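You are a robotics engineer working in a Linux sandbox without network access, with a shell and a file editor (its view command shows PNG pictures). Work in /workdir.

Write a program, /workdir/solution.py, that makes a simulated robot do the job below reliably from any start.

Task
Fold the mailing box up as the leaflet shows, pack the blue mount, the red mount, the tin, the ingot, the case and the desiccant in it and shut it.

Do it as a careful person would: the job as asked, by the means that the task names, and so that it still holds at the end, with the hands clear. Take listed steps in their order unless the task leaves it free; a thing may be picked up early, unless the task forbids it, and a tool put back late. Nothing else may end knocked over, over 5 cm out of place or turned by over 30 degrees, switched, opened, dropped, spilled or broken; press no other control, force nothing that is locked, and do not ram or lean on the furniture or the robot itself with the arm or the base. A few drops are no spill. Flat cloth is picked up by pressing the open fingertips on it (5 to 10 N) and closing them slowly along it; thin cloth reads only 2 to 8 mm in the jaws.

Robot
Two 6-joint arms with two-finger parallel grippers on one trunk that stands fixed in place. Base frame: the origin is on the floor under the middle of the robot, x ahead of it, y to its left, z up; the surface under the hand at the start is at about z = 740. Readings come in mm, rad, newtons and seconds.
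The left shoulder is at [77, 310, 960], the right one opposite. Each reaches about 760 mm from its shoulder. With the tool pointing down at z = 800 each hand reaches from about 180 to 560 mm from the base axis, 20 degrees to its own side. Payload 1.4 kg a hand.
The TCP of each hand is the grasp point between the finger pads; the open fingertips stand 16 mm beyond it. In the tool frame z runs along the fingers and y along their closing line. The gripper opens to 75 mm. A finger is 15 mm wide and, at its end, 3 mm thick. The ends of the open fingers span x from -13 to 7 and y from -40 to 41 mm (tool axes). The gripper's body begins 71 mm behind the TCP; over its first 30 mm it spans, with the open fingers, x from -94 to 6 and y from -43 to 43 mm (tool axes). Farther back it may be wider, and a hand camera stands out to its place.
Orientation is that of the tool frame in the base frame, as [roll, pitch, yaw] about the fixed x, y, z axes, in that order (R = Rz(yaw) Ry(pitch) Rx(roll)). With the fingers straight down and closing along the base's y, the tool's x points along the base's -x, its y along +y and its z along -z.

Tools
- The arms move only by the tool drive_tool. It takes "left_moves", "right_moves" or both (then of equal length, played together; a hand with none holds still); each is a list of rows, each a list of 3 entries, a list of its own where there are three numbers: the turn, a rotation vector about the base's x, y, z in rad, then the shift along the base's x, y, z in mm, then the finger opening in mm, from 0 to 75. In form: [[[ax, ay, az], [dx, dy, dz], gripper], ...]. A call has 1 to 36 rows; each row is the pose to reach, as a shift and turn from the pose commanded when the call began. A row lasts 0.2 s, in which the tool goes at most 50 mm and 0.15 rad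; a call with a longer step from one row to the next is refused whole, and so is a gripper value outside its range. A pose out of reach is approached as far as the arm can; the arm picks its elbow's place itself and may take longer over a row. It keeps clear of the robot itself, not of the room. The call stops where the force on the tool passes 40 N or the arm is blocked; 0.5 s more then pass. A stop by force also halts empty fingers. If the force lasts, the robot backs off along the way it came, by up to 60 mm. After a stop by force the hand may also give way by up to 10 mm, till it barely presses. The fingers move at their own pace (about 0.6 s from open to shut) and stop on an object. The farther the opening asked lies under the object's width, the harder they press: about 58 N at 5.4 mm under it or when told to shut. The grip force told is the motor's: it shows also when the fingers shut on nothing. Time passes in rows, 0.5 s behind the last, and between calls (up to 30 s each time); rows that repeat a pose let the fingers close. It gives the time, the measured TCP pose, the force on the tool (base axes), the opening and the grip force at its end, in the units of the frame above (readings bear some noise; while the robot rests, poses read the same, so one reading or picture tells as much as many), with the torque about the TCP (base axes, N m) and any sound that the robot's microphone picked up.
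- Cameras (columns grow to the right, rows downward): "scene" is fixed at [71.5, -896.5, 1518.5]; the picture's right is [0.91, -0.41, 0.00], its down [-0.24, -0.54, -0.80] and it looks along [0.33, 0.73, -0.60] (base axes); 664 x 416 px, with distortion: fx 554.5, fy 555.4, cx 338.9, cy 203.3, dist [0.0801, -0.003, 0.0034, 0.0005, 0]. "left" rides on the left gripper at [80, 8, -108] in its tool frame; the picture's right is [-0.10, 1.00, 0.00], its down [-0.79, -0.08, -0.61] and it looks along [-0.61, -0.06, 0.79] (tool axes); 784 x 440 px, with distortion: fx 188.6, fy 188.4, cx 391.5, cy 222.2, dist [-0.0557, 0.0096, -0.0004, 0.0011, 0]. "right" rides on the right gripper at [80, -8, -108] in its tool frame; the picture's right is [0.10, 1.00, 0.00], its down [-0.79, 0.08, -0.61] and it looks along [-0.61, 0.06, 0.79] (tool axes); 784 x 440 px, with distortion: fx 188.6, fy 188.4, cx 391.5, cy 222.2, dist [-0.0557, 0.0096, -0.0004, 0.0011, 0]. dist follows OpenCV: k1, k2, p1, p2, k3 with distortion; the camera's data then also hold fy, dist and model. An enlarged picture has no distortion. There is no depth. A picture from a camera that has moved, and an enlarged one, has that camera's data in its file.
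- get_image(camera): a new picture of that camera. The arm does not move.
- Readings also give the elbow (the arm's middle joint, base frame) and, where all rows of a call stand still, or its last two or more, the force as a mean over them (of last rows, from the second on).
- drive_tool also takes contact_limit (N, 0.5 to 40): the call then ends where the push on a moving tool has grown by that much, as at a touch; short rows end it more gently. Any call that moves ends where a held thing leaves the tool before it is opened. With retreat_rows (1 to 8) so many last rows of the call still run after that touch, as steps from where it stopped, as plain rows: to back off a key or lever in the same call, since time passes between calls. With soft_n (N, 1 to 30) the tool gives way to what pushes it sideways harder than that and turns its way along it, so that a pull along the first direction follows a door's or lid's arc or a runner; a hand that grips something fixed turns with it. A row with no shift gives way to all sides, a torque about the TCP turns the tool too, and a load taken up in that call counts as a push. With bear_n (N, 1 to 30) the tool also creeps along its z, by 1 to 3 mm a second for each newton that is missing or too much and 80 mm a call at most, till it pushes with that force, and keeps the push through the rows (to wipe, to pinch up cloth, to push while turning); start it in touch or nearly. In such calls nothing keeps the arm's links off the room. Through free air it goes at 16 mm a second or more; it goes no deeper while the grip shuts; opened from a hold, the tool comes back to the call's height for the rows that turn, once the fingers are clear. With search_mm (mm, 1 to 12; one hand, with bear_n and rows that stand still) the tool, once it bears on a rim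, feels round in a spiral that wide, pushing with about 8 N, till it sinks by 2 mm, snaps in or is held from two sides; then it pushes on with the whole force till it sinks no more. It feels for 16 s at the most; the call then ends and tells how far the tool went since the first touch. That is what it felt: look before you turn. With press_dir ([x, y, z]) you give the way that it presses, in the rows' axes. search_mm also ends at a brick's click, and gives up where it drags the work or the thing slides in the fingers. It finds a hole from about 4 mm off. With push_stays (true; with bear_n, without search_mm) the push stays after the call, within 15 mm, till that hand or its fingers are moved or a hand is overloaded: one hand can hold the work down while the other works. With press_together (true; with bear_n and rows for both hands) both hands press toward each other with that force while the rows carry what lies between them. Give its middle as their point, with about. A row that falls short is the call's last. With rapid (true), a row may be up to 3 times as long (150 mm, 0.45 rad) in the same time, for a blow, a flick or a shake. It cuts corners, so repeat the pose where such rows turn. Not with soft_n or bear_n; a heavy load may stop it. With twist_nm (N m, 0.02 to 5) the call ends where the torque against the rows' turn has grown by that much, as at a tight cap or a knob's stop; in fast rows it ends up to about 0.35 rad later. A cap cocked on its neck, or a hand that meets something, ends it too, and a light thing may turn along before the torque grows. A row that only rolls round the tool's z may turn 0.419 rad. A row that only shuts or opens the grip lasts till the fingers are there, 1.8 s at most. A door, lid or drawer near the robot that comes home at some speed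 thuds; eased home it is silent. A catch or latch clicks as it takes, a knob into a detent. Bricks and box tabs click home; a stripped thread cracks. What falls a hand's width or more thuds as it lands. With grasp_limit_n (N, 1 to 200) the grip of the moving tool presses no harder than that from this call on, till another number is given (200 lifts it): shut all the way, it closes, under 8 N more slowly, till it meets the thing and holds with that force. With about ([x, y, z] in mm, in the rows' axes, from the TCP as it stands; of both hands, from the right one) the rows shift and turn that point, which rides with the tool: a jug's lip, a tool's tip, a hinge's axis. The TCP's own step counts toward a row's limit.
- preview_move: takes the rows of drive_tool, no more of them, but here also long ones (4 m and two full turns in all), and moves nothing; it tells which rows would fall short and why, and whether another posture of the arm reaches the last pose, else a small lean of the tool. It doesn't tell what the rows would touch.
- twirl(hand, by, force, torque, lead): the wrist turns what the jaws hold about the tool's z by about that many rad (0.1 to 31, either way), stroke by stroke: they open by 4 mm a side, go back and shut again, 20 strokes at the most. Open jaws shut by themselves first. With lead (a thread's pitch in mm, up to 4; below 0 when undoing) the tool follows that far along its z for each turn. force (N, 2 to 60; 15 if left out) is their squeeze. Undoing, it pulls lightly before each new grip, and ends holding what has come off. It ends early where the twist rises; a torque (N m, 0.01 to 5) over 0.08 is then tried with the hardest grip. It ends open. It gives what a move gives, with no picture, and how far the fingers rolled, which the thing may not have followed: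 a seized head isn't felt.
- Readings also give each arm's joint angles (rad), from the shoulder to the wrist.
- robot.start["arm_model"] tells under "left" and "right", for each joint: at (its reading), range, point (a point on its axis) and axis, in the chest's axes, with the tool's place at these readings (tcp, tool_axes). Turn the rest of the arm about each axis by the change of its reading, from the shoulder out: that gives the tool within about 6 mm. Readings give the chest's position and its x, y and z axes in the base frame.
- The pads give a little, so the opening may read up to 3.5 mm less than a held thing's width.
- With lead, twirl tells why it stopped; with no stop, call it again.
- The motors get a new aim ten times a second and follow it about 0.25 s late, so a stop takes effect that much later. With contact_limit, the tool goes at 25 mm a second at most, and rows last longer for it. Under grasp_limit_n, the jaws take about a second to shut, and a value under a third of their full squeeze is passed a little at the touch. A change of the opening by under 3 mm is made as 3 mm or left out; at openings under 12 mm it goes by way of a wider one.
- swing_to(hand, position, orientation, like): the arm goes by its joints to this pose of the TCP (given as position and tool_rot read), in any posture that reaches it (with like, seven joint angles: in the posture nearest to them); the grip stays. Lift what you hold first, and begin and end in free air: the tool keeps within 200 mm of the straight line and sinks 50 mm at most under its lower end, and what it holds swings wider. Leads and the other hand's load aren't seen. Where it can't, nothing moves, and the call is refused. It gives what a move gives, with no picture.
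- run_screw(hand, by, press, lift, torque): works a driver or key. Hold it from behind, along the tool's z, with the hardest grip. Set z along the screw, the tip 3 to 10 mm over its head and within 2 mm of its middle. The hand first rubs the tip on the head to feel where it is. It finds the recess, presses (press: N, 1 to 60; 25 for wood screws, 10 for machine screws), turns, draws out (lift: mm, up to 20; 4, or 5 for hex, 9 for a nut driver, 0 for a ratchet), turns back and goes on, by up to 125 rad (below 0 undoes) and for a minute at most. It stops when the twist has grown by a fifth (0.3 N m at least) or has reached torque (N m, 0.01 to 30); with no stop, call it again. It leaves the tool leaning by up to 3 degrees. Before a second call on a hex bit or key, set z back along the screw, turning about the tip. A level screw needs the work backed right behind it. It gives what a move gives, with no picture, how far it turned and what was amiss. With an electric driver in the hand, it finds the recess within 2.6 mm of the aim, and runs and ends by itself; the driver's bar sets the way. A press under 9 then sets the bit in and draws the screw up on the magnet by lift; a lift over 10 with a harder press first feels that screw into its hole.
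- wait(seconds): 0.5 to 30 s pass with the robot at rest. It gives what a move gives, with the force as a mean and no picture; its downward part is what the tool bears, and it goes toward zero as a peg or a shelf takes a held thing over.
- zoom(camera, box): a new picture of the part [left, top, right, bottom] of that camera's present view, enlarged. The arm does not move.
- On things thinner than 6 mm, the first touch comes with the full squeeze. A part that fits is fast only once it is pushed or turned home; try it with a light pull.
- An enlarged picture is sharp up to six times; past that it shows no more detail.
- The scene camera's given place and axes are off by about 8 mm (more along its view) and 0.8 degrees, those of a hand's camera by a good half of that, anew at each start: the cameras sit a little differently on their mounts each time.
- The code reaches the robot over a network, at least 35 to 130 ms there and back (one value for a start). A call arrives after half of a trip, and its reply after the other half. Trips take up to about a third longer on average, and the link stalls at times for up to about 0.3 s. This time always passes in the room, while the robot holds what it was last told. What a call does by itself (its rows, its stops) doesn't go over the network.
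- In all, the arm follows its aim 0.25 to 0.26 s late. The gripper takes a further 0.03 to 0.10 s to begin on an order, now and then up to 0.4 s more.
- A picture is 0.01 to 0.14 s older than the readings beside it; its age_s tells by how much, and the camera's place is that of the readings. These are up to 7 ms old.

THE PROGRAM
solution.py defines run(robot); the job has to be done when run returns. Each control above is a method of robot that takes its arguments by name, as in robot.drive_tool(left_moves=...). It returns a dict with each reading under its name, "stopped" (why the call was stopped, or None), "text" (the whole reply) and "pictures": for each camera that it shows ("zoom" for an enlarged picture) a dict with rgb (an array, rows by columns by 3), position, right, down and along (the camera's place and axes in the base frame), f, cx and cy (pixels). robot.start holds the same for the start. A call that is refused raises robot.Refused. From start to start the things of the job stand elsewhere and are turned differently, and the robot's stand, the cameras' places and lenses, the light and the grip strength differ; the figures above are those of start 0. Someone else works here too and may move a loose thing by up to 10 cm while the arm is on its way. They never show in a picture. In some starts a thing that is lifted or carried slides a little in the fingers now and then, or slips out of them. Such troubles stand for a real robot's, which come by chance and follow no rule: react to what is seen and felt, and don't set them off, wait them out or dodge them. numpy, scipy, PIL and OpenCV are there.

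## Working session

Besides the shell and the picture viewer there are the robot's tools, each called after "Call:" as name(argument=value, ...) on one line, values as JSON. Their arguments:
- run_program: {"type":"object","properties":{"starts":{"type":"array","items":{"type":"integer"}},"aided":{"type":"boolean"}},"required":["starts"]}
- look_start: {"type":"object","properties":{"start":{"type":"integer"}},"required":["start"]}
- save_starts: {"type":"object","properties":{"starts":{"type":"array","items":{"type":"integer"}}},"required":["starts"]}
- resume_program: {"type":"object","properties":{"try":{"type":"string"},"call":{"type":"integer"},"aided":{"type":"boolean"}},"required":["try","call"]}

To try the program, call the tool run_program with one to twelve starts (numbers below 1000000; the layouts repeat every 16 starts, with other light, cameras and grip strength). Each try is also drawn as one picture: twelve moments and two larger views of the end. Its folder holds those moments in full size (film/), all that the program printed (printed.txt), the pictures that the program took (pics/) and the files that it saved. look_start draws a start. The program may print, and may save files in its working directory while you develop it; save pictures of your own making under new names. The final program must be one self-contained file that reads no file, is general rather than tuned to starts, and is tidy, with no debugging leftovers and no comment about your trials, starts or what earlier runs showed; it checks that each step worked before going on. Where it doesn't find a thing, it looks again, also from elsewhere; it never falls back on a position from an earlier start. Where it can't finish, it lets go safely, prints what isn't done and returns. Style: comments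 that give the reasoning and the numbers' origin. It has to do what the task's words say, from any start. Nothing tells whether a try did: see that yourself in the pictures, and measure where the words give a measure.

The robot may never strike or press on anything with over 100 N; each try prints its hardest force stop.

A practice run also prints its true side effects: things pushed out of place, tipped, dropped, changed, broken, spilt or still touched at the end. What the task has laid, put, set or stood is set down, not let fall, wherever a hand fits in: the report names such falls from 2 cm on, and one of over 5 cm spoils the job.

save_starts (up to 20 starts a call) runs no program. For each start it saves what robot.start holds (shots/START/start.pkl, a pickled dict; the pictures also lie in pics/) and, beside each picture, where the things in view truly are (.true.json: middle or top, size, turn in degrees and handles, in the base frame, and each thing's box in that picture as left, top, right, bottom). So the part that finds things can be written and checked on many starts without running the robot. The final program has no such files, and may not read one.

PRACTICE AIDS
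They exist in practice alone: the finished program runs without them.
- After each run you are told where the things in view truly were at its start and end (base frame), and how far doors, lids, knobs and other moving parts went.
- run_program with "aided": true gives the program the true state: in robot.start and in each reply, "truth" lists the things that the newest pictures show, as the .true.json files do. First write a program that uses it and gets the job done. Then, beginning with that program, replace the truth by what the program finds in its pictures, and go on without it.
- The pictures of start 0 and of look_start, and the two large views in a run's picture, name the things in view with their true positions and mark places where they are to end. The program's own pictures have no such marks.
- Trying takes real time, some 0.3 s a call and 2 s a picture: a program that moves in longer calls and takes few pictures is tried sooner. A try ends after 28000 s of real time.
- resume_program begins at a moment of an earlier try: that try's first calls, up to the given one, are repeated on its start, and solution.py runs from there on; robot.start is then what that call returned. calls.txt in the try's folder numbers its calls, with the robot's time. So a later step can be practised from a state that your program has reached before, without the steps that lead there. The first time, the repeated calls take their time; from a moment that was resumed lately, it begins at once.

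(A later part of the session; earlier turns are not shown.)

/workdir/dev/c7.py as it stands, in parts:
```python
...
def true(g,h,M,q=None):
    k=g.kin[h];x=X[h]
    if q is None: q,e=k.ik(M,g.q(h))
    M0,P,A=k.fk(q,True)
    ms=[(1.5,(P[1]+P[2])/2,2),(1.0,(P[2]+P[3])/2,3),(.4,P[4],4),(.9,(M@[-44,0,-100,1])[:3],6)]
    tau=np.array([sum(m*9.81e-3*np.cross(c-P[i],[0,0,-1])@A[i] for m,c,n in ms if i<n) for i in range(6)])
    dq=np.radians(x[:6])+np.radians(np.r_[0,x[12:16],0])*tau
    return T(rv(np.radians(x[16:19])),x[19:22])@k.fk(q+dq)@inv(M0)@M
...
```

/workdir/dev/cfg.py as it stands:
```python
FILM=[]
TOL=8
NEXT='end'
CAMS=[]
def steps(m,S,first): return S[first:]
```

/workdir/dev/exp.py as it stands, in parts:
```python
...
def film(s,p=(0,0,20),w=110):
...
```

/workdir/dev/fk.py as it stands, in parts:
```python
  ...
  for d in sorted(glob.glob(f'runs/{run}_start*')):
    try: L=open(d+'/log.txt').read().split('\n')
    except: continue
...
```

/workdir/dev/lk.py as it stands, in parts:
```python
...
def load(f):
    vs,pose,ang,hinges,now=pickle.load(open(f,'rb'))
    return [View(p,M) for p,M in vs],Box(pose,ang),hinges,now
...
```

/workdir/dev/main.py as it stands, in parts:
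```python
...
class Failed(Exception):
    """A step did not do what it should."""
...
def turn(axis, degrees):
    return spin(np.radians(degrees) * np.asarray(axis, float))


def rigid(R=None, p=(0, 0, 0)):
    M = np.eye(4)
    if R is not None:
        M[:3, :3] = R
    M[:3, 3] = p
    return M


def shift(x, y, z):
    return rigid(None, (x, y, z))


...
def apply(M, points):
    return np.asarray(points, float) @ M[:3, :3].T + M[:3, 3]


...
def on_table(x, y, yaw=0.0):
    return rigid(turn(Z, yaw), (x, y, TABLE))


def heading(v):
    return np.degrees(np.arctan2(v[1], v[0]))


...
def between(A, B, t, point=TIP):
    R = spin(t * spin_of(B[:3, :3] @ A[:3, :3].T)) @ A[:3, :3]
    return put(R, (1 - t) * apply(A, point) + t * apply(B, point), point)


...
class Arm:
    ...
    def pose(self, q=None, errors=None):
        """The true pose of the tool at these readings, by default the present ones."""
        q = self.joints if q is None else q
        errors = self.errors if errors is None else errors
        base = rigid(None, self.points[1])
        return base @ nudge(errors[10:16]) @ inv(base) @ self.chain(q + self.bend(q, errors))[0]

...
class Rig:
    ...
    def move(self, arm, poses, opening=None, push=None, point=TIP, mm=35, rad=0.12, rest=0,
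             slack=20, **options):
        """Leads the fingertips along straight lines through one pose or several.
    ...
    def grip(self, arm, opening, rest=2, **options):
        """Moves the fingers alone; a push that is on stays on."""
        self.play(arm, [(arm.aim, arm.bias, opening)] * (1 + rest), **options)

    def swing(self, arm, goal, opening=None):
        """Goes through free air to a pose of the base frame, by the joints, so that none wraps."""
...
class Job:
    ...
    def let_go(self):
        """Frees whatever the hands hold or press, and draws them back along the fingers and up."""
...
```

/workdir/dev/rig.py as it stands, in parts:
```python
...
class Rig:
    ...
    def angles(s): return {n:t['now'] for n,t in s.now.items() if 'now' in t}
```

```bash
cd /workdir && cat src/d_things.py src/e_job.py
```

```text
# ---------------------------------------------------------------- the things on the table

def ramp(value, zero, one):
    return np.clip((value - zero) / (one - zero), 0, 1)


def likeness(view, rgb, colour):
    """How much pixels look like a colour, from 0 to 1.

    Colours are taken relative to the wood, which frees them of the light's. Glare and labels
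    only draw a colour toward grey, so its hue round the grey point is what tells it. Grey lies
    at (-0.23, 0.23) from the wood; the hues and limits are those of the things' own pixels.
    """
    red, green, blue = np.moveaxis(np.log((rgb + 6) / (view.wood + 6)), -1, 0)
    a, b = red - green, blue - green
    hue, strength = np.degrees(np.arctan2(b - 0.23, a + 0.23)), np.hypot(a + 0.23, b - 0.23)
    if colour == 'wood':
        return ramp(np.hypot(a, b), 0.19, 0.12)
    if colour == 'silver':
        return ramp(strength, 0.19, 0.11) * ramp(green, -0.2, 0.1)
    if colour == 'copper':  # nearly the wood's hue, but redder; its sides are dark
        return ramp(a, 0.05, 0.12) * ramp(np.abs(hue + 37), 20, 15) * ramp(red, -0.45, -0.2)
    middle, width, least = {'blue': (115, 45, 0.15), 'green': (222, 32, 0.15), 'yellow': (283, 18, 0.45),
                            'red': (354, 15, 0.2)}[colour]
    return ramp(np.abs(wrap(hue - middle)), width, 0.7 * width) * ramp(strength, least, least + 0.12)


CELL = 3.0  # of the table's map, which covers what the hands can reach
MAP_X, MAP_Y = np.arange(100, 820, CELL), np.arange(-600, 620, CELL)


def chart(views, colour, height):
    """A map of a colour at a height over the table, and where any view shows it."""
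    points = grid(MAP_X, MAP_Y, TABLE + height)
    total = weights = 1e-9
    for view in views:
        rgb, seen = view.plan(points)
        steep = unit(view.pose[:3, 3] - points)[..., 2]
        weight = seen * ramp(steep, 0.35, 0.9)  # flat views mix tops and sides
        total, weights = total + weight * likeness(view, rgb, colour), weights + weight
    return np.where(weights > 0.05, total / weights, 0), weights > 0.05


def disc(radius):
    return cv2.getStructuringElement(cv2.MORPH_ELLIPSE, (2 * int(radius / CELL) + 1,) * 2)


class Item:
    """One of the things to pack. Its pose lies on its underside, x along its length."""

    def __init__(self, name, colour, size, slot):
        self.name, self.colour, self.slot = name, colour, slot
        self.length, self.width, self.height = size
        self.round = self.length == self.width
        self.pose = None
        self.packed = False
        self.drawn = False  # whether it has been drawn nearer

    def outline(self):
        """Points round the top and their outward directions."""
        if self.round:
            out = np.array([[cos(a), sin(a)] for a in range(0, 360, 10)])
            return out * self.length / 2, out
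        half, spots = np.array([self.length, self.width]) / 2, np.linspace(-0.85, 0.85, 9)
        out = np.repeat([[1, 0], [0, 1], [-1, 0], [0, -1]], 9, axis=0)
        return (out + out[:, ::-1] * np.tile(spots, 4)[:, None]) * half, out

    def rim(self, pose):
        """Points of the room round its foot, were it at this pose."""
        return apply(pose, np.c_[self.outline()[0], np.zeros(36)])

    def distance(self, points):
        """How far points of the room are from the item."""
        local = apply(inv(self.pose), points)
        if self.round:
            side = np.hypot(local[..., 0], local[..., 1]) - self.length / 2
        else:
            side = np.maximum(np.abs(local[..., 0]) - self.length / 2, np.abs(local[..., 1]) - self.width / 2)
        return np.maximum(side, local[..., 2] - self.height)

    def spots(self, views, allowed):
        """The three likeliest places on the map: patches of its colour with none of it round them."""
        image, seen = chart(views, self.colour, self.height)
        radius = (self.length + self.width) / 4

        def share(size):
            return [cv2.filter2D(layer.astype(np.float32), -1, disc(size)) for layer in (image, seen)]

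        (inside, inside_seen), near, far = share(radius), share(radius + 7), share(radius + 19)
        score = (inside / np.maximum(inside_seen, 0.6 * disc(radius).sum())
                 - (far[0] - near[0]) / (far[1] - near[1] + 10)) * allowed
        for _ in range(3):
            i, j = np.unravel_index(score.argmax(), score.shape)
            if score[i, j] < 0.15:  # 1 would be a full patch on bare table
                return
            yield MAP_X[i], MAP_Y[j]
            score[max(i - 12, 0):i + 13, max(j - 12, 0):j + 13] = 0

    def match(self, views, x, y, floor=0.0):
        """The pose within 12 mm of x, y at which the outline of the top lies best on edges.

        Also gives how well it does, from 0 to 1: an item in full view makes 0.7 or more.
        """
        def cells(beyond, yaw):
            """For each place that is tried, the cells of a 1 mm grid that lie along the outline."""
            ring = np.rint((points + beyond * out) @ turn(Z, yaw)[:2, :2].T).astype(int)
            return tuple(np.moveaxis(ring + tries[:, None] + 50, -1, 0))

        span, tries = np.arange(-50.0, 51), np.array(list(itertools.product(range(-12, 13), repeat=2)))
        yaws = [0] if self.round else np.arange(0, 180, 4)
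        points, out = self.outline()
        score, count = np.zeros((2, len(yaws), len(tries)))
        for view in views:
            rgb, seen = view.plan(grid(x + span, y + span, TABLE + floor + self.height))
            if seen[25:-25, 25:-25].mean() < 0.6:
                continue
            colour, own = np.sqrt(rgb / view.wood), likeness(view, rgb, self.colour)
            for k, yaw in enumerate(yaws):
                inner, outer = cells(-2.5, yaw), cells(2.5, yaw)
                contrast = np.tanh(np.linalg.norm(colour[inner] - colour[outer], axis=-1) / 0.2)
                valid = seen[inner] & seen[outer]
                score[k] += (valid * contrast * (0.5 + 0.5 * own[inner])).sum(1)
                count[k] += valid.sum(1)
        score /= np.maximum(count, max(0.8 * count.max(), 30))
        k, j = np.unravel_index(score.argmax(), score.shape)
        return shift(0, 0, floor) @ on_table(*(tries[j] + [x, y]), yaws[k]), score[k, j]

    def find(self, views, allowed):
        """Takes the pose from the views, if they show the item."""
        for x, y in self.spots(views, allowed):
            pose, quality = self.match(views, x, y)
            if quality > 0.5:
                self.pose = pose
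                return True
        return False


def make_items():
    """In the task's order: colour, size as measured in pictures, and a slot's u, v and turn.

    The slots lie in two rows, and leave room for a finger beside each thing.
    """
    return [Item('blue mount', 'blue', (40, 40, 18), (52, 44, 0)),
            Item('red mount', 'red', (40, 40, 18), (0, 44, 0)),
            Item('tin', 'silver', (48, 48, 20), (-52, 42, 0)),
            Item('ingot', 'copper', (50, 28, 17), (52, -26, 90)),
            Item('case', 'green', (56, 36, 19), (3, -24, 90)),
            Item('desiccant', 'yellow', (38, 38, 22), (-50, -28, 0))]
# ---------------------------------------------------------------- what the robot knows

# Fingertip x, y and height over the table, camera side, lean and lean side. The poses turn all
# joints widely, keep the blank in view and stay clear of the leaflet and of the robot itself.
GAUGING = {
    'left': [(370, 170, 200, 180, 0, 0), (310, 320, 80, 250, 50, 60), (290, 310, 90, 250, 45, 60),
             (360, 160, 160, 90, 40, 240), (380, 140, 180, 80, 40, 240), (440, 390, 90, 140, 50, 150),
             (360, 260, 90, 120, 50, 120), (440, 410, 160, 160, 45, 120), (310, 300, 180, 220, 50, 150),
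             (370, 120, 80, 230, 35, 210), (440, 50, 80, 250, 50, 210), (380, 30, 160, 200, 0, 120)],
    'right': [(320, 50, 160, 160, 25, 150), (320, 60, 170, 220, 40, 180), (440, 50, 170, 210, 25, 180),
              (400, -20, 160, 270, 45, 300), (320, -50, 120, 270, 50, 300), (350, -70, 90, 240, 50, 240),
              (400, -80, 90, 170, 55, 240), (390, -10, 90, 110, 50, 270), (300, 60, 140, 130, 45, 240),
              (360, -100, 100, 120, 45, 300), (310, -100, 90, 150, 45, 330)]}
RESTS = {'left': (330, 450, 210, 190, 0, 0), 'right': (330, -300, 210, 180, 0, 0)}  # out of the other's way
FINGER_ENDS = np.array([[4.6, -39.6, 16], [4.6, 39.6, 16]])  # the corners that a hand's camera sees topmost


def stance(x, y, height, *orientation):
    """The tool pose of such a row."""
    return put(upright(*orientation), (x, y, TABLE + height))


class Job:
    """The robot and what it has seen."""

    def __init__(self, robot):
        self.rig = Rig(robot)
        self.left, self.right = self.rig.left, self.rig.right
        self.box = Box(on_table(420, 170))  # before the left arm; only the middle of the search for it
        self.items = make_items()
        self.table = None  # the table's top on the map
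        self.far = self.leaflet_end = None  # x of the leaflet's foot, and y of its right end
        self.forks = 0  # counts them, so that no two in a row are alike
        self.misses = []  # the tool poses of grasps that came to nothing
        self.offset = 0.0  # along x, of all places at which the box is worked on

    def view(self, arm, pose):
        """A picture from a pose, taken at rest: it is up to 0.14 s older than the readings."""
        self.travel(arm, pose)
        self.rig.wait(0.5)
        return View(self.rig.call('get_image', camera=arm.name)['pictures'][arm.name], arm.eye())

    def lifted(self, pose):
        """A pose of the base frame, raised if need be till the fingertips clear the box."""
        return shift(0, 0, max(0, self.box.corners()[:, 2].max() + 28 - apply(pose, TIP)[2])) @ pose

    def rise(self, arm):
        here = arm.pose(arm.aim)
        if gap(here, self.lifted(here))[0] > 8:
            self.rig.move(arm, inv(self.rig.frame) @ self.lifted(here), slack=70)

    def travel(self, arm, pose, opening=None):
        """Goes over the box to a pose of the base frame."""
        self.rise(arm)
        if arm.unsure:
            self.rig.recover(arm)
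        self.rig.swing(arm, self.lifted(pose), opening)
        if gap(pose, self.lifted(pose))[0] > 1:
            self.rig.move(arm, inv(self.rig.frame) @ pose, mm=22, slack=60)

    def approach(self, arm, pose, opening):
        """Goes over the box to a pose of the box frame."""
        self.travel(arm, self.rig.frame @ pose, opening)

    def let_go(self):
        """Frees whatever the hands hold or press, and draws them back along the fingers and up."""
        for arm in (self.right, self.left):
            if apply(arm.pose(), TIP)[2] < self.box.corners()[:, 2].max() + 20:
                with contextlib.suppress(Failed):
                    self.rig.move(arm, self.rig.where(arm), mm=15)
                    self.rig.grip(arm, min(arm.width + 16, 75), grasp_limit_n=200)
                    self.rig.move(arm, self.rig.where(arm) @ shift(0, 0, -45), mm=15)
                with contextlib.suppress(Failed):
                    self.rise(arm)

    def rest(self, arm):
        pose = stance(*RESTS[arm.name])
        if gap(arm.pose(), pose)[0] > 25:
            self.travel(arm, pose, 75)

    def spot(self, x, y, yaw=0.0):
        """A pose for the box. Those that the steps name keep the wrists inside their ranges."""
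        return on_table(x + self.offset, y, yaw)

    def settle(self, pose):
        self.box.pose = self.rig.frame = pose

    def look(self, *hinges, wide=False):
        """Measures the box anew. The named hinges may have moved far since it was last seen.

        In one view two angles of a panel can look alike, so each is seen from over both sides.
        """
        views, spots = [], [(-70, 20, 0, 0), (125, 20, 0, 13)]  # u, v, the camera's turn and the lean
        if wide or {'front wall', 'back wall'} & set(hinges):  # also from over the lid
            spots += [(-40, 170, 80, 0), (125, 250, 0, 13)]
        for dv, side in ((0, 90), (-60, 130), (50, 110)):  # from elsewhere, if it is not made out
            side += np.clip(self.box.place[2], -30, 30)
            try:
                self.rest(self.right)
                for u, v, more, lean in spots:
                    x, y, _ = apply(self.box.pose, (u, v + dv, 0))
                    x = np.clip(x, 310, min(self.far - 75, 505))  # between the robot and the leaflet
                    views.append(self.view(self.left, self.lifted(stance(x, y, 125, side + more, lean, 160))))
            except Failed:
                self.let_go()
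                continue
            if track(views, self.box, hinges):
                self.settle(self.box.pose)
                return views
        raise Failed('the box is not to be made out')


def scan(views, box, name):
    """Sets a hinge to the angle at which the views show most of the edges that they should."""
    def score(angle):
        box.angles[name] = angle
        found, seen = evidence(views, box, reach=2)
        return found - 0.5 * seen - 0.05 * abs(angle - expected)

    panel, expected = PANELS[name], box.angles[name]
    lever = ((RIM[MOVED_BY[RIM_PANEL, HINGES.index(name)]] - panel.hinge) @ panel.out).max()
    angles = np.arange(*panel.span, np.degrees(2.8 / lever))  # 2.8 mm apart at the farthest edge
    merit, box.angles[name] = max((score(angle), angle) for angle in angles)
    return merit


def track(views, box, hinges):
    """Fits the box to the views, and tells whether they bear the result out.

    The panels that have kept their angles give the pose, and then the named hinges are scanned.
    A true fit has about nine in ten rim points on an edge; three in four are asked for.
    """
    poses, named = [view.pose for view in views], np.isin(HINGES, hinges)
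    steady = ~MOVED_BY[RIM_PANEL][:, named].any(1)
    for ranges in ((36, 8, 4, 2), (120, 42, 10, 6)):  # as it slides in work; as someone may move it
        trial = Box(box.pose, box.angles)
        for view, pose in zip(views, poses):
            view.pose = pose
        search(views, trial, *ranges, steady)
        refine(views, trial, np.r_[20, 20, 10, [0.01] * len(HINGES)], (0.01, 0.01), (10, 7, 5, 3), steady)
        for name in hinges:
            scan(views, trial, name)
        refine(views, trial, np.r_[20, 20, 10, np.where(named, 10, 0.7)], (0.15, 0.8), (4, 3, 2, 2))
        found, seen = evidence(views, trial)
        if found > 80 and found > 0.75 * seen:
            box.pose, box.angles = trial.pose, trial.angles
            return True
    return False


def finger_pixels(views, mount):
    """Where the ends of the open fingers are in a hand's pictures: dark in all of them.

    They tell how the camera sits on the hand. Each is sought within 22 pixels of its nominal place.
    """
    bright = np.percentile([view.rgb[150:270, :, 0] for view in views], 75, axis=0).astype(np.float32)
    views[0].pose, pixels = mount, []
    for column, row in views[0].project(FINGER_ENDS)[0].astype(int):
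        patch = cv2.resize(bright[row - 172:row - 128, column - 22:column + 22], None, fx=4, fy=4)
        rows, columns = np.nonzero(patch <= (np.percentile(patch, 3) + np.median(patch[:30])) / 2)
        top = np.array([columns[rows < rows.min() + 8].mean(), rows.min()])
        pixels.append((top + 0.5) / 4 - 22.5 + (column, row))
    return np.array(pixels)


def fit_arm(arm, box, sightings, box_doubt, rounds, fingers=None):
    """Fits the arm's errors, and the blank's place, to camera poses measured against the blank.

    Gives each pose's miss in standard deviations; those that miss by much count for little.
    """
    def misses(x):
        blank = on_table(*x[22:])
        rows = [white @ nudge_of(inv(blank @ pose) @ arm.eye(q, x[:22])) for q, pose, white, _ in sightings]
        if fingers is not None:
            view = sightings[0][3]
            view.pose = arm.mount @ nudge(x[16:22])
            rows.append(np.r_[(view.project(FINGER_ENDS)[0] - fingers).ravel() / 0.6, 0, 0])  # pixels
        return np.array(rows)

    x, usual = np.r_[arm.errors, box.place], np.r_[USUAL_ERRORS, box.place]
    prior = np.r_[ERROR_SPREAD, [box_doubt] * 3] ** -2.0
    for _ in range(rounds):
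        miss, step = misses(x), np.zeros(25)
        J = np.stack([(misses(x + 0.01 * e) - miss) * 100 for e in np.eye(25)], -1)
        for scale in (np.inf, 12, 6, 4):
            weight = 1 / (1 + ((miss + J @ step) ** 2).sum(1) / scale ** 2)
            step = -np.linalg.solve(np.einsum('n,nij,nik->jk', weight, J, J) + np.diag(prior),
                                    np.einsum('n,nij,ni->j', weight, J, miss) + prior * (x - usual))
        x = x + step
    arm.errors, box.pose = x[:22], on_table(*x[22:])
    return np.linalg.norm(misses(x), axis=1)[:len(sightings)]


def sight_blank(view, box, lost):
    """The camera's pose in the frame of the flat blank and its weighting, if the blank is seen."""
    blank = Box(box.pose)
    search([view], blank, *((176, 180, 16, 7.5) if lost else (48, 10, 8, 2.5)))
    if lost:
        box.pose = blank.pose
    spread = refine([view], blank, np.full(3 + len(HINGES), 0.01), (5, 30), (24, 18, 12, 8, 5, 3, 2, 2))
    found, seen = evidence([view], blank)
    if found > 110 and found > 0.8 * seen:  # the points are 5 mm apart: 110 is a quarter of the outline
        # The arm does not come to rest twice alike: that adds about 0.08 degrees and 0.5 mm.
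        spread = 0.5 * spread[-6:, -6:] + np.diag(np.repeat([0.08, 0.5], 3) ** 2)
        return inv(blank.pose) @ view.pose, np.linalg.inv(np.linalg.cholesky(spread))
    return None


def gauge_arm(job, arm):
    """Measures an arm's errors against the flat blank. The left arm also fixes where that lies.

    Gives the views, or None if too few of them agree.
    """
    sightings, box_doubt = [], 50 if arm is job.left else 0.01
    for pose in GAUGING[arm.name]:
        view = job.view(arm, stance(*pose))
        seen = sight_blank(view, job.box, lost=arm is job.left and not sightings)
        if seen:
            sightings.append((arm.joints, *seen, view))
            fit_arm(arm, job.box, sightings, box_doubt, 1)
    job.rest(arm)
    if len(sightings) < 7:
        return None
    views = [sighting[3] for sighting in sightings]
    good = fit_arm(arm, job.box, sightings, box_doubt, 2, finger_pixels(views, arm.mount)) < 7
    for q, _, _, view in sightings:
        view.pose = arm.eye(q)
    return views if good.sum() >= max(7, len(good) - 2) else None


def gauge(job):
    """Finds the blank, the errors of both arms, and how much room the table has."""
    job.rest(job.right)
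    for _ in range(3):
        views = gauge_arm(job, job.left)
        more = views and gauge_arm(job, job.right)
        if more:
            measure_room(job, views + more)
            before = job.box.place
            job.look()
            if np.abs(job.box.place - before).max() < 7:  # else it was moved meanwhile
                return
    raise Failed('the blank was not seen well enough to gauge the arms')


def measure_room(job, views):
    """The table's near edge and the leaflet's foot bound the strip in which the box is folded."""
    wood, _ = chart(views, 'wood', 0)
    local = apply(inv(job.box.pose), grid(MAP_X, MAP_Y, TABLE))
    blank = np.any([panel.covers(local, 6) for panel in PANELS.values()], axis=0)
    strip = (MAP_Y > -200) & (MAP_Y < 450)
    top = cv2.medianBlur(((wood > 0.5) | blank).astype(np.uint8), 5)
    top = cv2.morphologyEx(top, cv2.MORPH_CLOSE, disc(36))[:, strip] > 0  # closes over the things
    middle = np.searchsorted(MAP_X, 420)  # from here the top is followed outward, till the leaflet hides it
    near = np.percentile(MAP_X[top.argmax(0)], 70)
    ends = np.where(top[middle:].all(0), MAP_X[-1], MAP_X[middle + top[middle:].argmin(0)])
    job.far = np.percentile(ends[MAP_Y[strip] > 50], 15)
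    # The places are laid out for a strip that holds at least x from 335 to 545.
    job.offset = np.clip(max(near - 335, 0) + min(job.far - 545, 0), -40, 40)
    job.leaflet_end = MAP_Y[strip][np.argmax(ends < job.far + 80)] - 15
```

```bash
cd /workdir && grep -H "held thing left" runs/*/log.txt | grep -v RAISE | grep -v "transfer:[0-9]*<" | sed -E 's#runs/##; s#/log.txt##; s/ lag \[[^]]*\]//; s/F \[[^]]*\]//' | cut -c1-150; echo; grep -l "TRANSFER" runs/*/log.txt | wc -l; grep -h "TRANSFER" runs/*/log.txt | wc -l; grep -B14 -A6 "TRANSFER desiccant False" runs/107_start227/log.txt | cut -c1-170
```

```text
020_start7:[44] go l at[303.  108.2 774.2] err[0. 0. 0.] [0. 0. 0.] F[-4.5, 1.0, 3.2] o21.6 stopped in row 2 (left hand): the held thing left the tool
020_start7:[46] go l at[313.8 107.3 780.9] err[0. 0. 0.] [0. 0. 0.] F[-3.0, -0.1, 6.2] o13.3 stopped in row 2 (left hand): the held thing left the too
036_start7:[169] go r at[402.4  24.4 792.3] err[0. 0. 0.] [0. 0. 0.] F[8.7, 8.0, 0.7] o10.0 stopped in row 4 (right hand): the held thing left the too
042_start7:[189] go r at[393.9  72.2 763.5] err[0. 0. 0.] [0. 0. 0.] F[0.8, 0.5, 0.2] o26.9 stopped in row 9 (right hand): the held thing left the too
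076_start14:[931 1558s] LETGO stopped in row 5 (right hand): the held thing left the tool; the comma act:1780 tuck_flap:1769 move:319 play:281
093_start139:[675 1179s]     convey:1209<transfer r tip [ 394.3 -198.6  777.4] o 0.0  m 42 stopped in row 5 (right hand): the held thing left the tool
093_start141:[722 1283s]     convey:1209<transfer r tip [362.1 -88.9 811.3] o 0.0  m 60 stopped in row 4 (right hand): the held thing left the tool; t
098_start114:[292 465s]     stand_up:1499<act l tip [-77.9 -38.9  22.8] o 0.0 g 38.4  m 45 stopped in row 11 (left hand): the held thing left the tool
098_start114:[823 1438s]     convey:1207<transfer r tip [ 327.9 -152.7  780.1] o 0.0 g 38.6  m 26 stopped in row 1 (right hand): the held thing left t
098_start151:[882 1523s]     convey:1207<transfer r tip [ 491.9 -198.6  777.8] o 9.5 g 0.0  m 31 stopped in row 8 (right hand): the held thing left th
099_start114:[412 708s]     probe:13<do r tip [ -3.8 -79.1  24.5] o 9.8 g 4.1  m 39 stopped in row 3 (right hand): the held thing left the tool; the c
102_start164:[421 745s]     seat_tabs:1691<act r tip [ -3.5 -81.3  23.7] o 8.7 g 58.0  m 33 stopped in row 3 (right hand): the held thing left the too
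102_start164:[423 748s]     seat_tabs:1691<act r tip [ -2.4 -83.9  25.8] o 8.7 g 58.5  m 32 stopped in row 3 (right hand): the held thing left the too
102_start164:[425 750s]     seat_tabs:1691<act r tip [ -1.8 -83.2  27.4] o 8.7 g 57.9  m 32 stopped in row 3 (right hand): the held thing left the too
102_start164:[427 753s]     seat_tabs:1691<act r tip [ -1.8 -83.2  27.4] o 8.7 g 57.9  m 32 stopped in row 3 (right hand): the held thing left the too
102_start164:[429 756s]     seat_tabs:1691<act r tip [ -1.7 -83.1  26.9] o 8.7 g 58.0  m 33 stopped in row 3 (right hand): the held thing left the too
102_start164:[431 759s]     seat_tabs:1691<act r tip [ -1.5 -83.5  28.7] o 8.7 g 57.8  m 33 stopped in row 3 (right hand): the held thing left the too
102_start164:[433 762s]     seat_tabs:1691<act r tip [ -1.3 -83.3  29.9] o 8.7 g 58.5  m 32 stopped in row 3 (right hand): the held thing left the too
102_start164:[435 766s]     seat_tabs:1691<act r tip [ -1.6 -83.7  29. ] o 8.7 g 58.0  m 32 stopped in row 3 (right hand): the held thing left the too
102_start164:[437 768s]     seat_tabs:1691<act r tip [ -1.4 -83.4  30.9] o 8.7 g 57.7  m 32 stopped in row 3 (right hand): the held thing left the too
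102_start164:[439 771s]     seat_tabs:1691<act r tip [ -1.  -83.   29.9] o 8.7 g 58.2  m 32 stopped in row 3 (right hand): the held thing left the too
102_start164:[441 774s]     seat_tabs:1691<act r tip [ -0.5 -82.9  30. ] o 8.7 g 58.4  m 32 stopped in row 3 (right hand): the held thing left the too
102_start164:[443 777s]     seat_tabs:1691<act r tip [ -0.7 -82.7  30.1] o 8.7 g 58.3  m 32 stopped in row 3 (right hand): the held thing left the too
102_start165:[396 664s]     seat_tabs:1691<act r tip [ -1.5 -81.4  24.5] o 8.8 g 49.8  m 32 stopped in row 3 (right hand): the held thing left the too
102_start165:[398 667s]     seat_tabs:1691<act r tip [ -0.8 -83.4  26.7] o 8.8 g 50.0  m 32 stopped in row 3 (right hand): the held thing left the too
102_start165:[400 671s]     seat_tabs:1691<act r tip [ -0.7 -83.2  29. ] o 8.8 g 50.2  m 32 stopped in row 3 (right hand): the held thing left the too
102_start165:[402 674s]     seat_tabs:1691<act r tip [ -0.3 -82.7  30.2] o 8.8 g 50.0  m 31 stopped in row 3 (right hand): the held thing left the too
102_start165:[404 676s]     seat_tabs:1691<act r tip [ -0.3 -82.7  30.2] o 8.8 g 49.6  m 31 stopped in row 3 (right hand): the held thing left the too
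102_start165:[406 680s]     seat_tabs:1691<act r tip [  0.6 -81.9  30.6] o 8.8 g 50.2  m 32 stopped in row 3 (right hand): the held thing left the too
102_start167:[360 620s]     seat_tabs:1691<act r tip [ -3.5 -80.6  22.7] o 8.6 g 53.9  m 35 stopped in row 3 (right hand): the held thing left the too
102_start167:[362 622s]     seat_tabs:1691<act r tip [ -1.6 -82.3  26.3] o 11.4 g 10.0  m 34 stopped in row 3 (right hand): the held thing left the to
102_start170:[353 615s]     seat_tabs:1691<act r tip [ -1.7 -80.8  24.9] o 9.9 g 2.9  m 32 stopped in row 3 (right hand): the held thing left the tool
102_start170:[355 618s]     seat_tabs:1691<act r tip [ -2.2 -82.6  27.5] o 8.4 g 59.2  m 32 stopped in row 3 (right hand): the held thing left the too
102_start170:[364 637s]     seat_tabs:1691<act r tip [ -1.7 -83.5  28.6] o 8.5 g 58.9  m 33 stopped in row 3 (right hand): the held thing left the too
102_start170:[366 640s]     seat_tabs:1691<act r tip [ -0.9 -81.5  31.1] o 8.5 g 58.7  m 32 stopped in row 3 (right hand): the held thing left the too
102_start170:[372 648s]     seat_tabs:1696<act r tip [  1.7 -79.5  33.7] o 10.7 g 9.6  m 32 stopped in row 1 (right hand): the held thing left the too
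102_start170:[374 652s]     seat_tabs:1691<act r tip [  2.2 -78.5  34. ] o 11.2 g 9.6  m 32 stopped in row 3 (right hand): the held thing left the too
102_start170:[381 668s]     seat_tabs:1696<act r tip [  3.5 -78.5  34.3] o 8.4 g 58.7  m 32 stopped in row 10 (right hand): the held thing left the to
102_start170:[397 700s]     seat_tabs:1691<act r tip [  0.2 -81.9  28. ] o 9.9 g 9.4  m 32 stopped in row 3 (right hand): the held thing left the tool
102_start170:[440 780s]     seat_tabs:1691<act r tip [ -2.9 -81.6  24.4] o 10.0 g 2.8  m 35 stopped in row 3 (right hand): the held thing left the too
102_start172:[381 646s]     seat_tabs:1691<act r tip [ -1.9 -80.8  26.9] o 8.6 g 58.5  m 20 stopped in row 3 (right hand): the held thing left the too
102_start172:[383 649s]     seat_tabs:1691<act r tip [ -1.9 -82.4  27.2] o 8.6 g 58.2  m 21 stopped in row 3 (right hand): the held thing left the too
102_start172:[385 652s]     seat_tabs:1691<act r tip [ -1.7 -83.5  27.7] o 8.6 g 59.3  m 21 stopped in row 3 (right hand): the held thing left the too
102_start172:[387 654s]     seat_tabs:1691<act r tip [ -1.4 -83.2  30.3] o 8.6 g 58.9  m 21 stopped in row 3 (right hand): the held thing left the too
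102_start172:[389 657s]     seat_tabs:1691<act r tip [ -0.1 -82.7  32.3] o 8.6 g 59.5  m 21 stopped in row 3 (right hand): the held thing left the too
102_start172:[391 660s]     seat_tabs:1691<act r tip [  0.4 -82.4  31.2] o 8.7 g 58.7  m 21 stopped in row 3 (right hand): the held thing left the too
102_start172:[393 663s]     seat_tabs:1691<act r tip [ -0.5 -83.2  29. ] o 8.6 g 59.1  m 21 stopped in row 3 (right hand): the held thing left the too
102_start172:[395 666s]     seat_tabs:1691<act r tip [ -0.5 -83.2  29. ] o 8.6 g 58.3  m 21 stopped in row 3 (right hand): the held thing left the too
102_start172:[397 669s]     seat_tabs:1691<act r tip [ -0.1 -82.8  29.5] o 8.6 g 59.5  m 21 stopped in row 3 (right hand): the held thing left the too
102_start172:[399 672s]     seat_tabs:1691<act r tip [ -0.1 -82.8  29.5] o 8.6 g 59.4  m 21 stopped in row 3 (right hand): the held thing left the too
102_start172:[401 675s]     seat_tabs:1691<act r tip [ -0.1 -82.7  29.5] o 8.6 g 58.9  m 21 stopped in row 3 (right hand): the held thing left the too
102_start172:[403 677s]     seat_tabs:1691<act r tip [ -0.4 -82.8  30. ] o 8.7 g 58.7  m 21 stopped in row 3 (right hand): the held thing left the too
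102_start174:[805 1442s]     convey:1222<transfer r tip [ 477.  -155.4  772.4] o 33.8 g 0.1  m 26 stopped in row 1 (right hand): the held thing left t
103_start164:[407 747s]     probe:16<do r tip [ -1.  -82.2  23.1] o 8.7 g 57.5  m 33 stopped in row 4 (right hand): the held thing left the tool; the 
103_start164:[413 759s]     probe:16<do r tip [ -1.  -82.1  23.8] o 8.7 g 57.6  m 33 stopped in row 4 (right hand): the held thing left the tool; the 
106_start208:[742 1309s]     convey:1301<transfer r tip [347.7   1.8 808.9] o 30.4 g 0.1  m 31 stopped in row 7 (right hand): the held thing left the 
107_start228:[797 1415s]     convey:1294<transfer r tip [ 346.4 -289.7  777.6] o 0.0 g 0.0  m 42 stopped in row 3 (right hand): the held thing left th
107_start229:[105 154s]     convey:1294<transfer r tip [440.3 -39.4 773.3] o 16.1 g 0.0  m 19 stopped in row 3 (right hand): the held thing left the t
107_start231:[648 1186s]     convey:1294<transfer r tip [ 510.2 -269.9  771.6] o 16.0 g 0.0  m 28 stopped in row 3 (right hand): the held thing left t
107_start231:[800 1434s]     convey:1303<transfer r tip [ 572.8 -239.7  772.1] o 15.6 g 0.0  m 18 stopped in row 1 (right hand): the held thing left t

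87
652
[712 1236s]     rest:957<look r tip [ -0.8 -24.9 158.6] lag [-2.8  1.1 -2.2] o 43.8 g 0.1 F [-11.3, -12.7, -4.0] m 1 
[713 1241s]     rest:957<look r tip [ -81.5 -341.1  209.9] lag [-0.   1.4 -0.1] o 74.8 g 0.1 F [9.1, 1.4, 3.4] m 12 
[714 1244s]     look:981<pack_item l tip [-69.9  23.9 163.3] lag [0.1 3.9 1.6] o 75.0 g 0.1 F [2.6, -3.7, 0.5] m 16 
[717 1247s]     look:981<pack_item l tip [ 97.9  18.9 162.5] lag [-3.1 -1.6  0.7] o 75.0 g 0.0 F [-13.9, 7.8, -3.3] m 18 
[719 1248s] LOOK look:985<pack_item True [404.3  44.4   1.1] moved [-0.1  0.3 -0.1] err [ 9.3 -5.6  0.1] ev [285.1 303. ] {} 0.2s
[719 1248s] PLACED case [2. 2.] 0.88
[720 1261s]     rest:957<transfer l tip [-64.7 407.6 208.1] lag [ 2.1  0.6 -1.9] o 75.0 g 0.1 F [-5.8, -3.3, -3.2] m 10 
[721 1261s]     transfer:1335<pack_item r tip [ -81.2 -341.9  209.5] lag [-0.5  1.  -0.5] o 74.8 g 0.1 F [1.1, -0.5, 0.1] m 12 
[722 1265s]     spy:1271<draw_near r tip [ 310.9 -190.2  164.1] lag [-1.3 -0.5  2.1] o 74.8 g 0.1 F [-10.5, -3.5, 0.7] m 33 
[723 1266s]     spy:1271<draw_near r tip [ 312.2 -190.6  103.9] lag [-0.  -0.9  4.9] o 74.8 g 0.0 F [-12.0, -4.1, 3.2] m 36 
[725 1268s] SPY True [('desi', array([ 7., -3.]))]
[726 1269s]     draw_near:1321<transfer r tip [ 317.1 -213.9   47. ] lag [-0.7  1.4  3. ] o 0.0 g 42.8 F [-11.5, -3.1, 3.9] m 34 
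[727 1275s]     draw_near:1322<transfer r tip [ 259.3 -226.4   24.3] lag [ 0.6 -0.2  0.3] o 0.0 g 43.3 F [-4.4, -1.8, -0.4] m 34 
[728 1276s]     draw_near:1324<transfer r tip [ 258.1 -225.5   92. ] lag [-0.7  0.7 -2. ] o 0.0 g 43.5 F [2.4, -0.4, -2.3] m 34 
[728 1276s] TRANSFER desiccant False [ 726. -165.  740.]
[729 1277s]     survey:1191<pack_item r tip [ 255.5 -226.9  156.3] lag [-3.3 -0.6 -5.7] o 0.0 g 42.7 F [0.9, 1.2, -4.2] m 34 
[730 1282s]     survey:1191<pack_item r tip [ -90.8 -443.1  189.9] lag [ 1.7 -0.3 -0.1] o 0.0 g 43.4 F [2.5, -1.4, 1.0] m 18 
[733 1285s]     survey:1191<pack_item r tip [  54.9 -445.1  190.7] lag [-2.6  0.4  0.7] o 0.0 g 43.0 F [-12.4, 3.2, -3.5] m 20 
[736 1291s]     survey:1191<pack_item r tip [  59.7 -265.5  189.5] lag [-1.1  0.1 -0.5] o 0.0 g 43.3 F [-6.6, -2.9, -2.7] m 22 
[739 1294s]     survey:1191<pack_item r tip [ -87.1 -263.5  190.3] lag [ 2.1 -0.8  0.4] o 0.0 g 43.3 F [5.7, 1.6, 1.0] m 18 
[742 1297s]     survey:1191<pack_item r tip [-84.8 -62.7 190.7] lag [0.7 0.1 0.7] o 0.0 g 43.5 F [-7.5, -9.8, -4.1] m 9 
```

```bash
cd /workdir && cat > tmp/cfg_drop.py <<'EOF'
# practice only: lets each thing go once over the front wall, to see how the recovery fares
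FILM=[]
TOL=8
NEXT='end'
CAMS=[]
import numpy as np, os, sys
def steps(m,S,first):
    rng=np.random.default_rng(int(os.getcwd().split('start')[-1]) if 'start' in os.getcwd() and os.getcwd().split('start')[-1].isdigit() else os.getpid())
    orig=m.convey;state={'item':None,'done':set(),'log':None}
    tr=m.transfer
    def transfer(job,item,goals):
        state['item']=item
        return tr(job,item,goals)
    m.transfer=transfer
    sv=m.survey
    def survey(job):
        try: sv(job)
        finally:
            if state['log']:
                T=sys.modules['exp'].T;t=T.get(state['log'],{});b=T['mailing box']
                c=np.array(t.get('centre',[0,0,0]))
                m.say('DROPPED',state['log'],'uvz',m.apply(m.inv(m.on_table(*b['centre'][:2],b['yaw'])),c),{k:v for k,v in t.items() if k not in('name','centre','box')})
                state['log']=None
    m.survey=survey
    def convey(job,take,leave):
        rig,arm,item=job.rig,job.right,state['item']
        front=job.box.pose[1,3]-140
        if job.box.angles['near side']<45 or leave[1,3]<front+50 or item.name in state['done'] or take[1,3]>front-20: return orig(job,take,leave)
        state['done'].add(item.name)
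        rig.move(arm,m.shift(0,0,34)@take,mm=15)
        place=np.array([leave[0,3],front,leave[2,3]])
        more=m.heading(place-arm.points[0])-m.heading(leave[:3,3]-arm.points[0])
        ahead=m.rigid(m.turn(m.Z,more)@leave[:3,:3],place)
        rig.swing(arm,m.shift(0,0,34)@ahead)
        A,B=m.shift(0,0,61)@ahead,m.shift(0,0,59)@leave
        off=rng.uniform(-20,20)
        y=job.box.pose[1,3]-83+off
        t=(y-m.apply(A,m.TIP)[1])/(m.apply(B,m.TIP)[1]-m.apply(A,m.TIP)[1])
        rig.move(arm,[A,m.between(A,B,t)],mm=25,slack=40)
        m.say('FORCED',item.name,round(off));state['log']=item.name
        rig.grip(arm,min(arm.width+14,75),3);m.film(rig)
        raise m.Failed('forced')
    m.convey=convey
    pi=m.pack_item
    def pack_item(job,item):
        try: pi(job,item);m.say('PACKED',item.name)
        except m.Failed: m.say('NOTPACKED',item.name);job.let_go();item.packed=True
    m.pack_item=pack_item
    return S[first:-1]
EOF
cp tmp/cfg_drop.py dev/cfg.py; python3 - <<'EOF'
import json,glob
f=sorted(glob.glob('/workdir/shots/*/*.true.json')+glob.glob('/workdir/shots/*/pics/*.true.json'))[0]
for t in json.load(open(f))[:3] if isinstance(json.load(open(f)),list) else [json.load(open(f))]: print(str(t)[:400])
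EOF
```

```text
{'time_s': 0.0, 'things': [{'name': 'mailing box', 'centre': [472.0, 135.0, 741.0], 'size': [193.0, 173.0, 3.0], 'yaw': -4.0, 'tilt': 0, 'foot_top_z': [740.0, 743.0], 'box': [151, 170, 280, 250]}, {'name': 'blue mount', 'centre': [483.0, -168.0, 749.0], 'size': [40.0, 40.0, 18.0], 'yaw': -172.0, 'tilt': 0, 'foot_top_z': [740.0, 758.0], 'box': [79, 221, 115, 239]}, {'name': 'mailing box inside', 't
```

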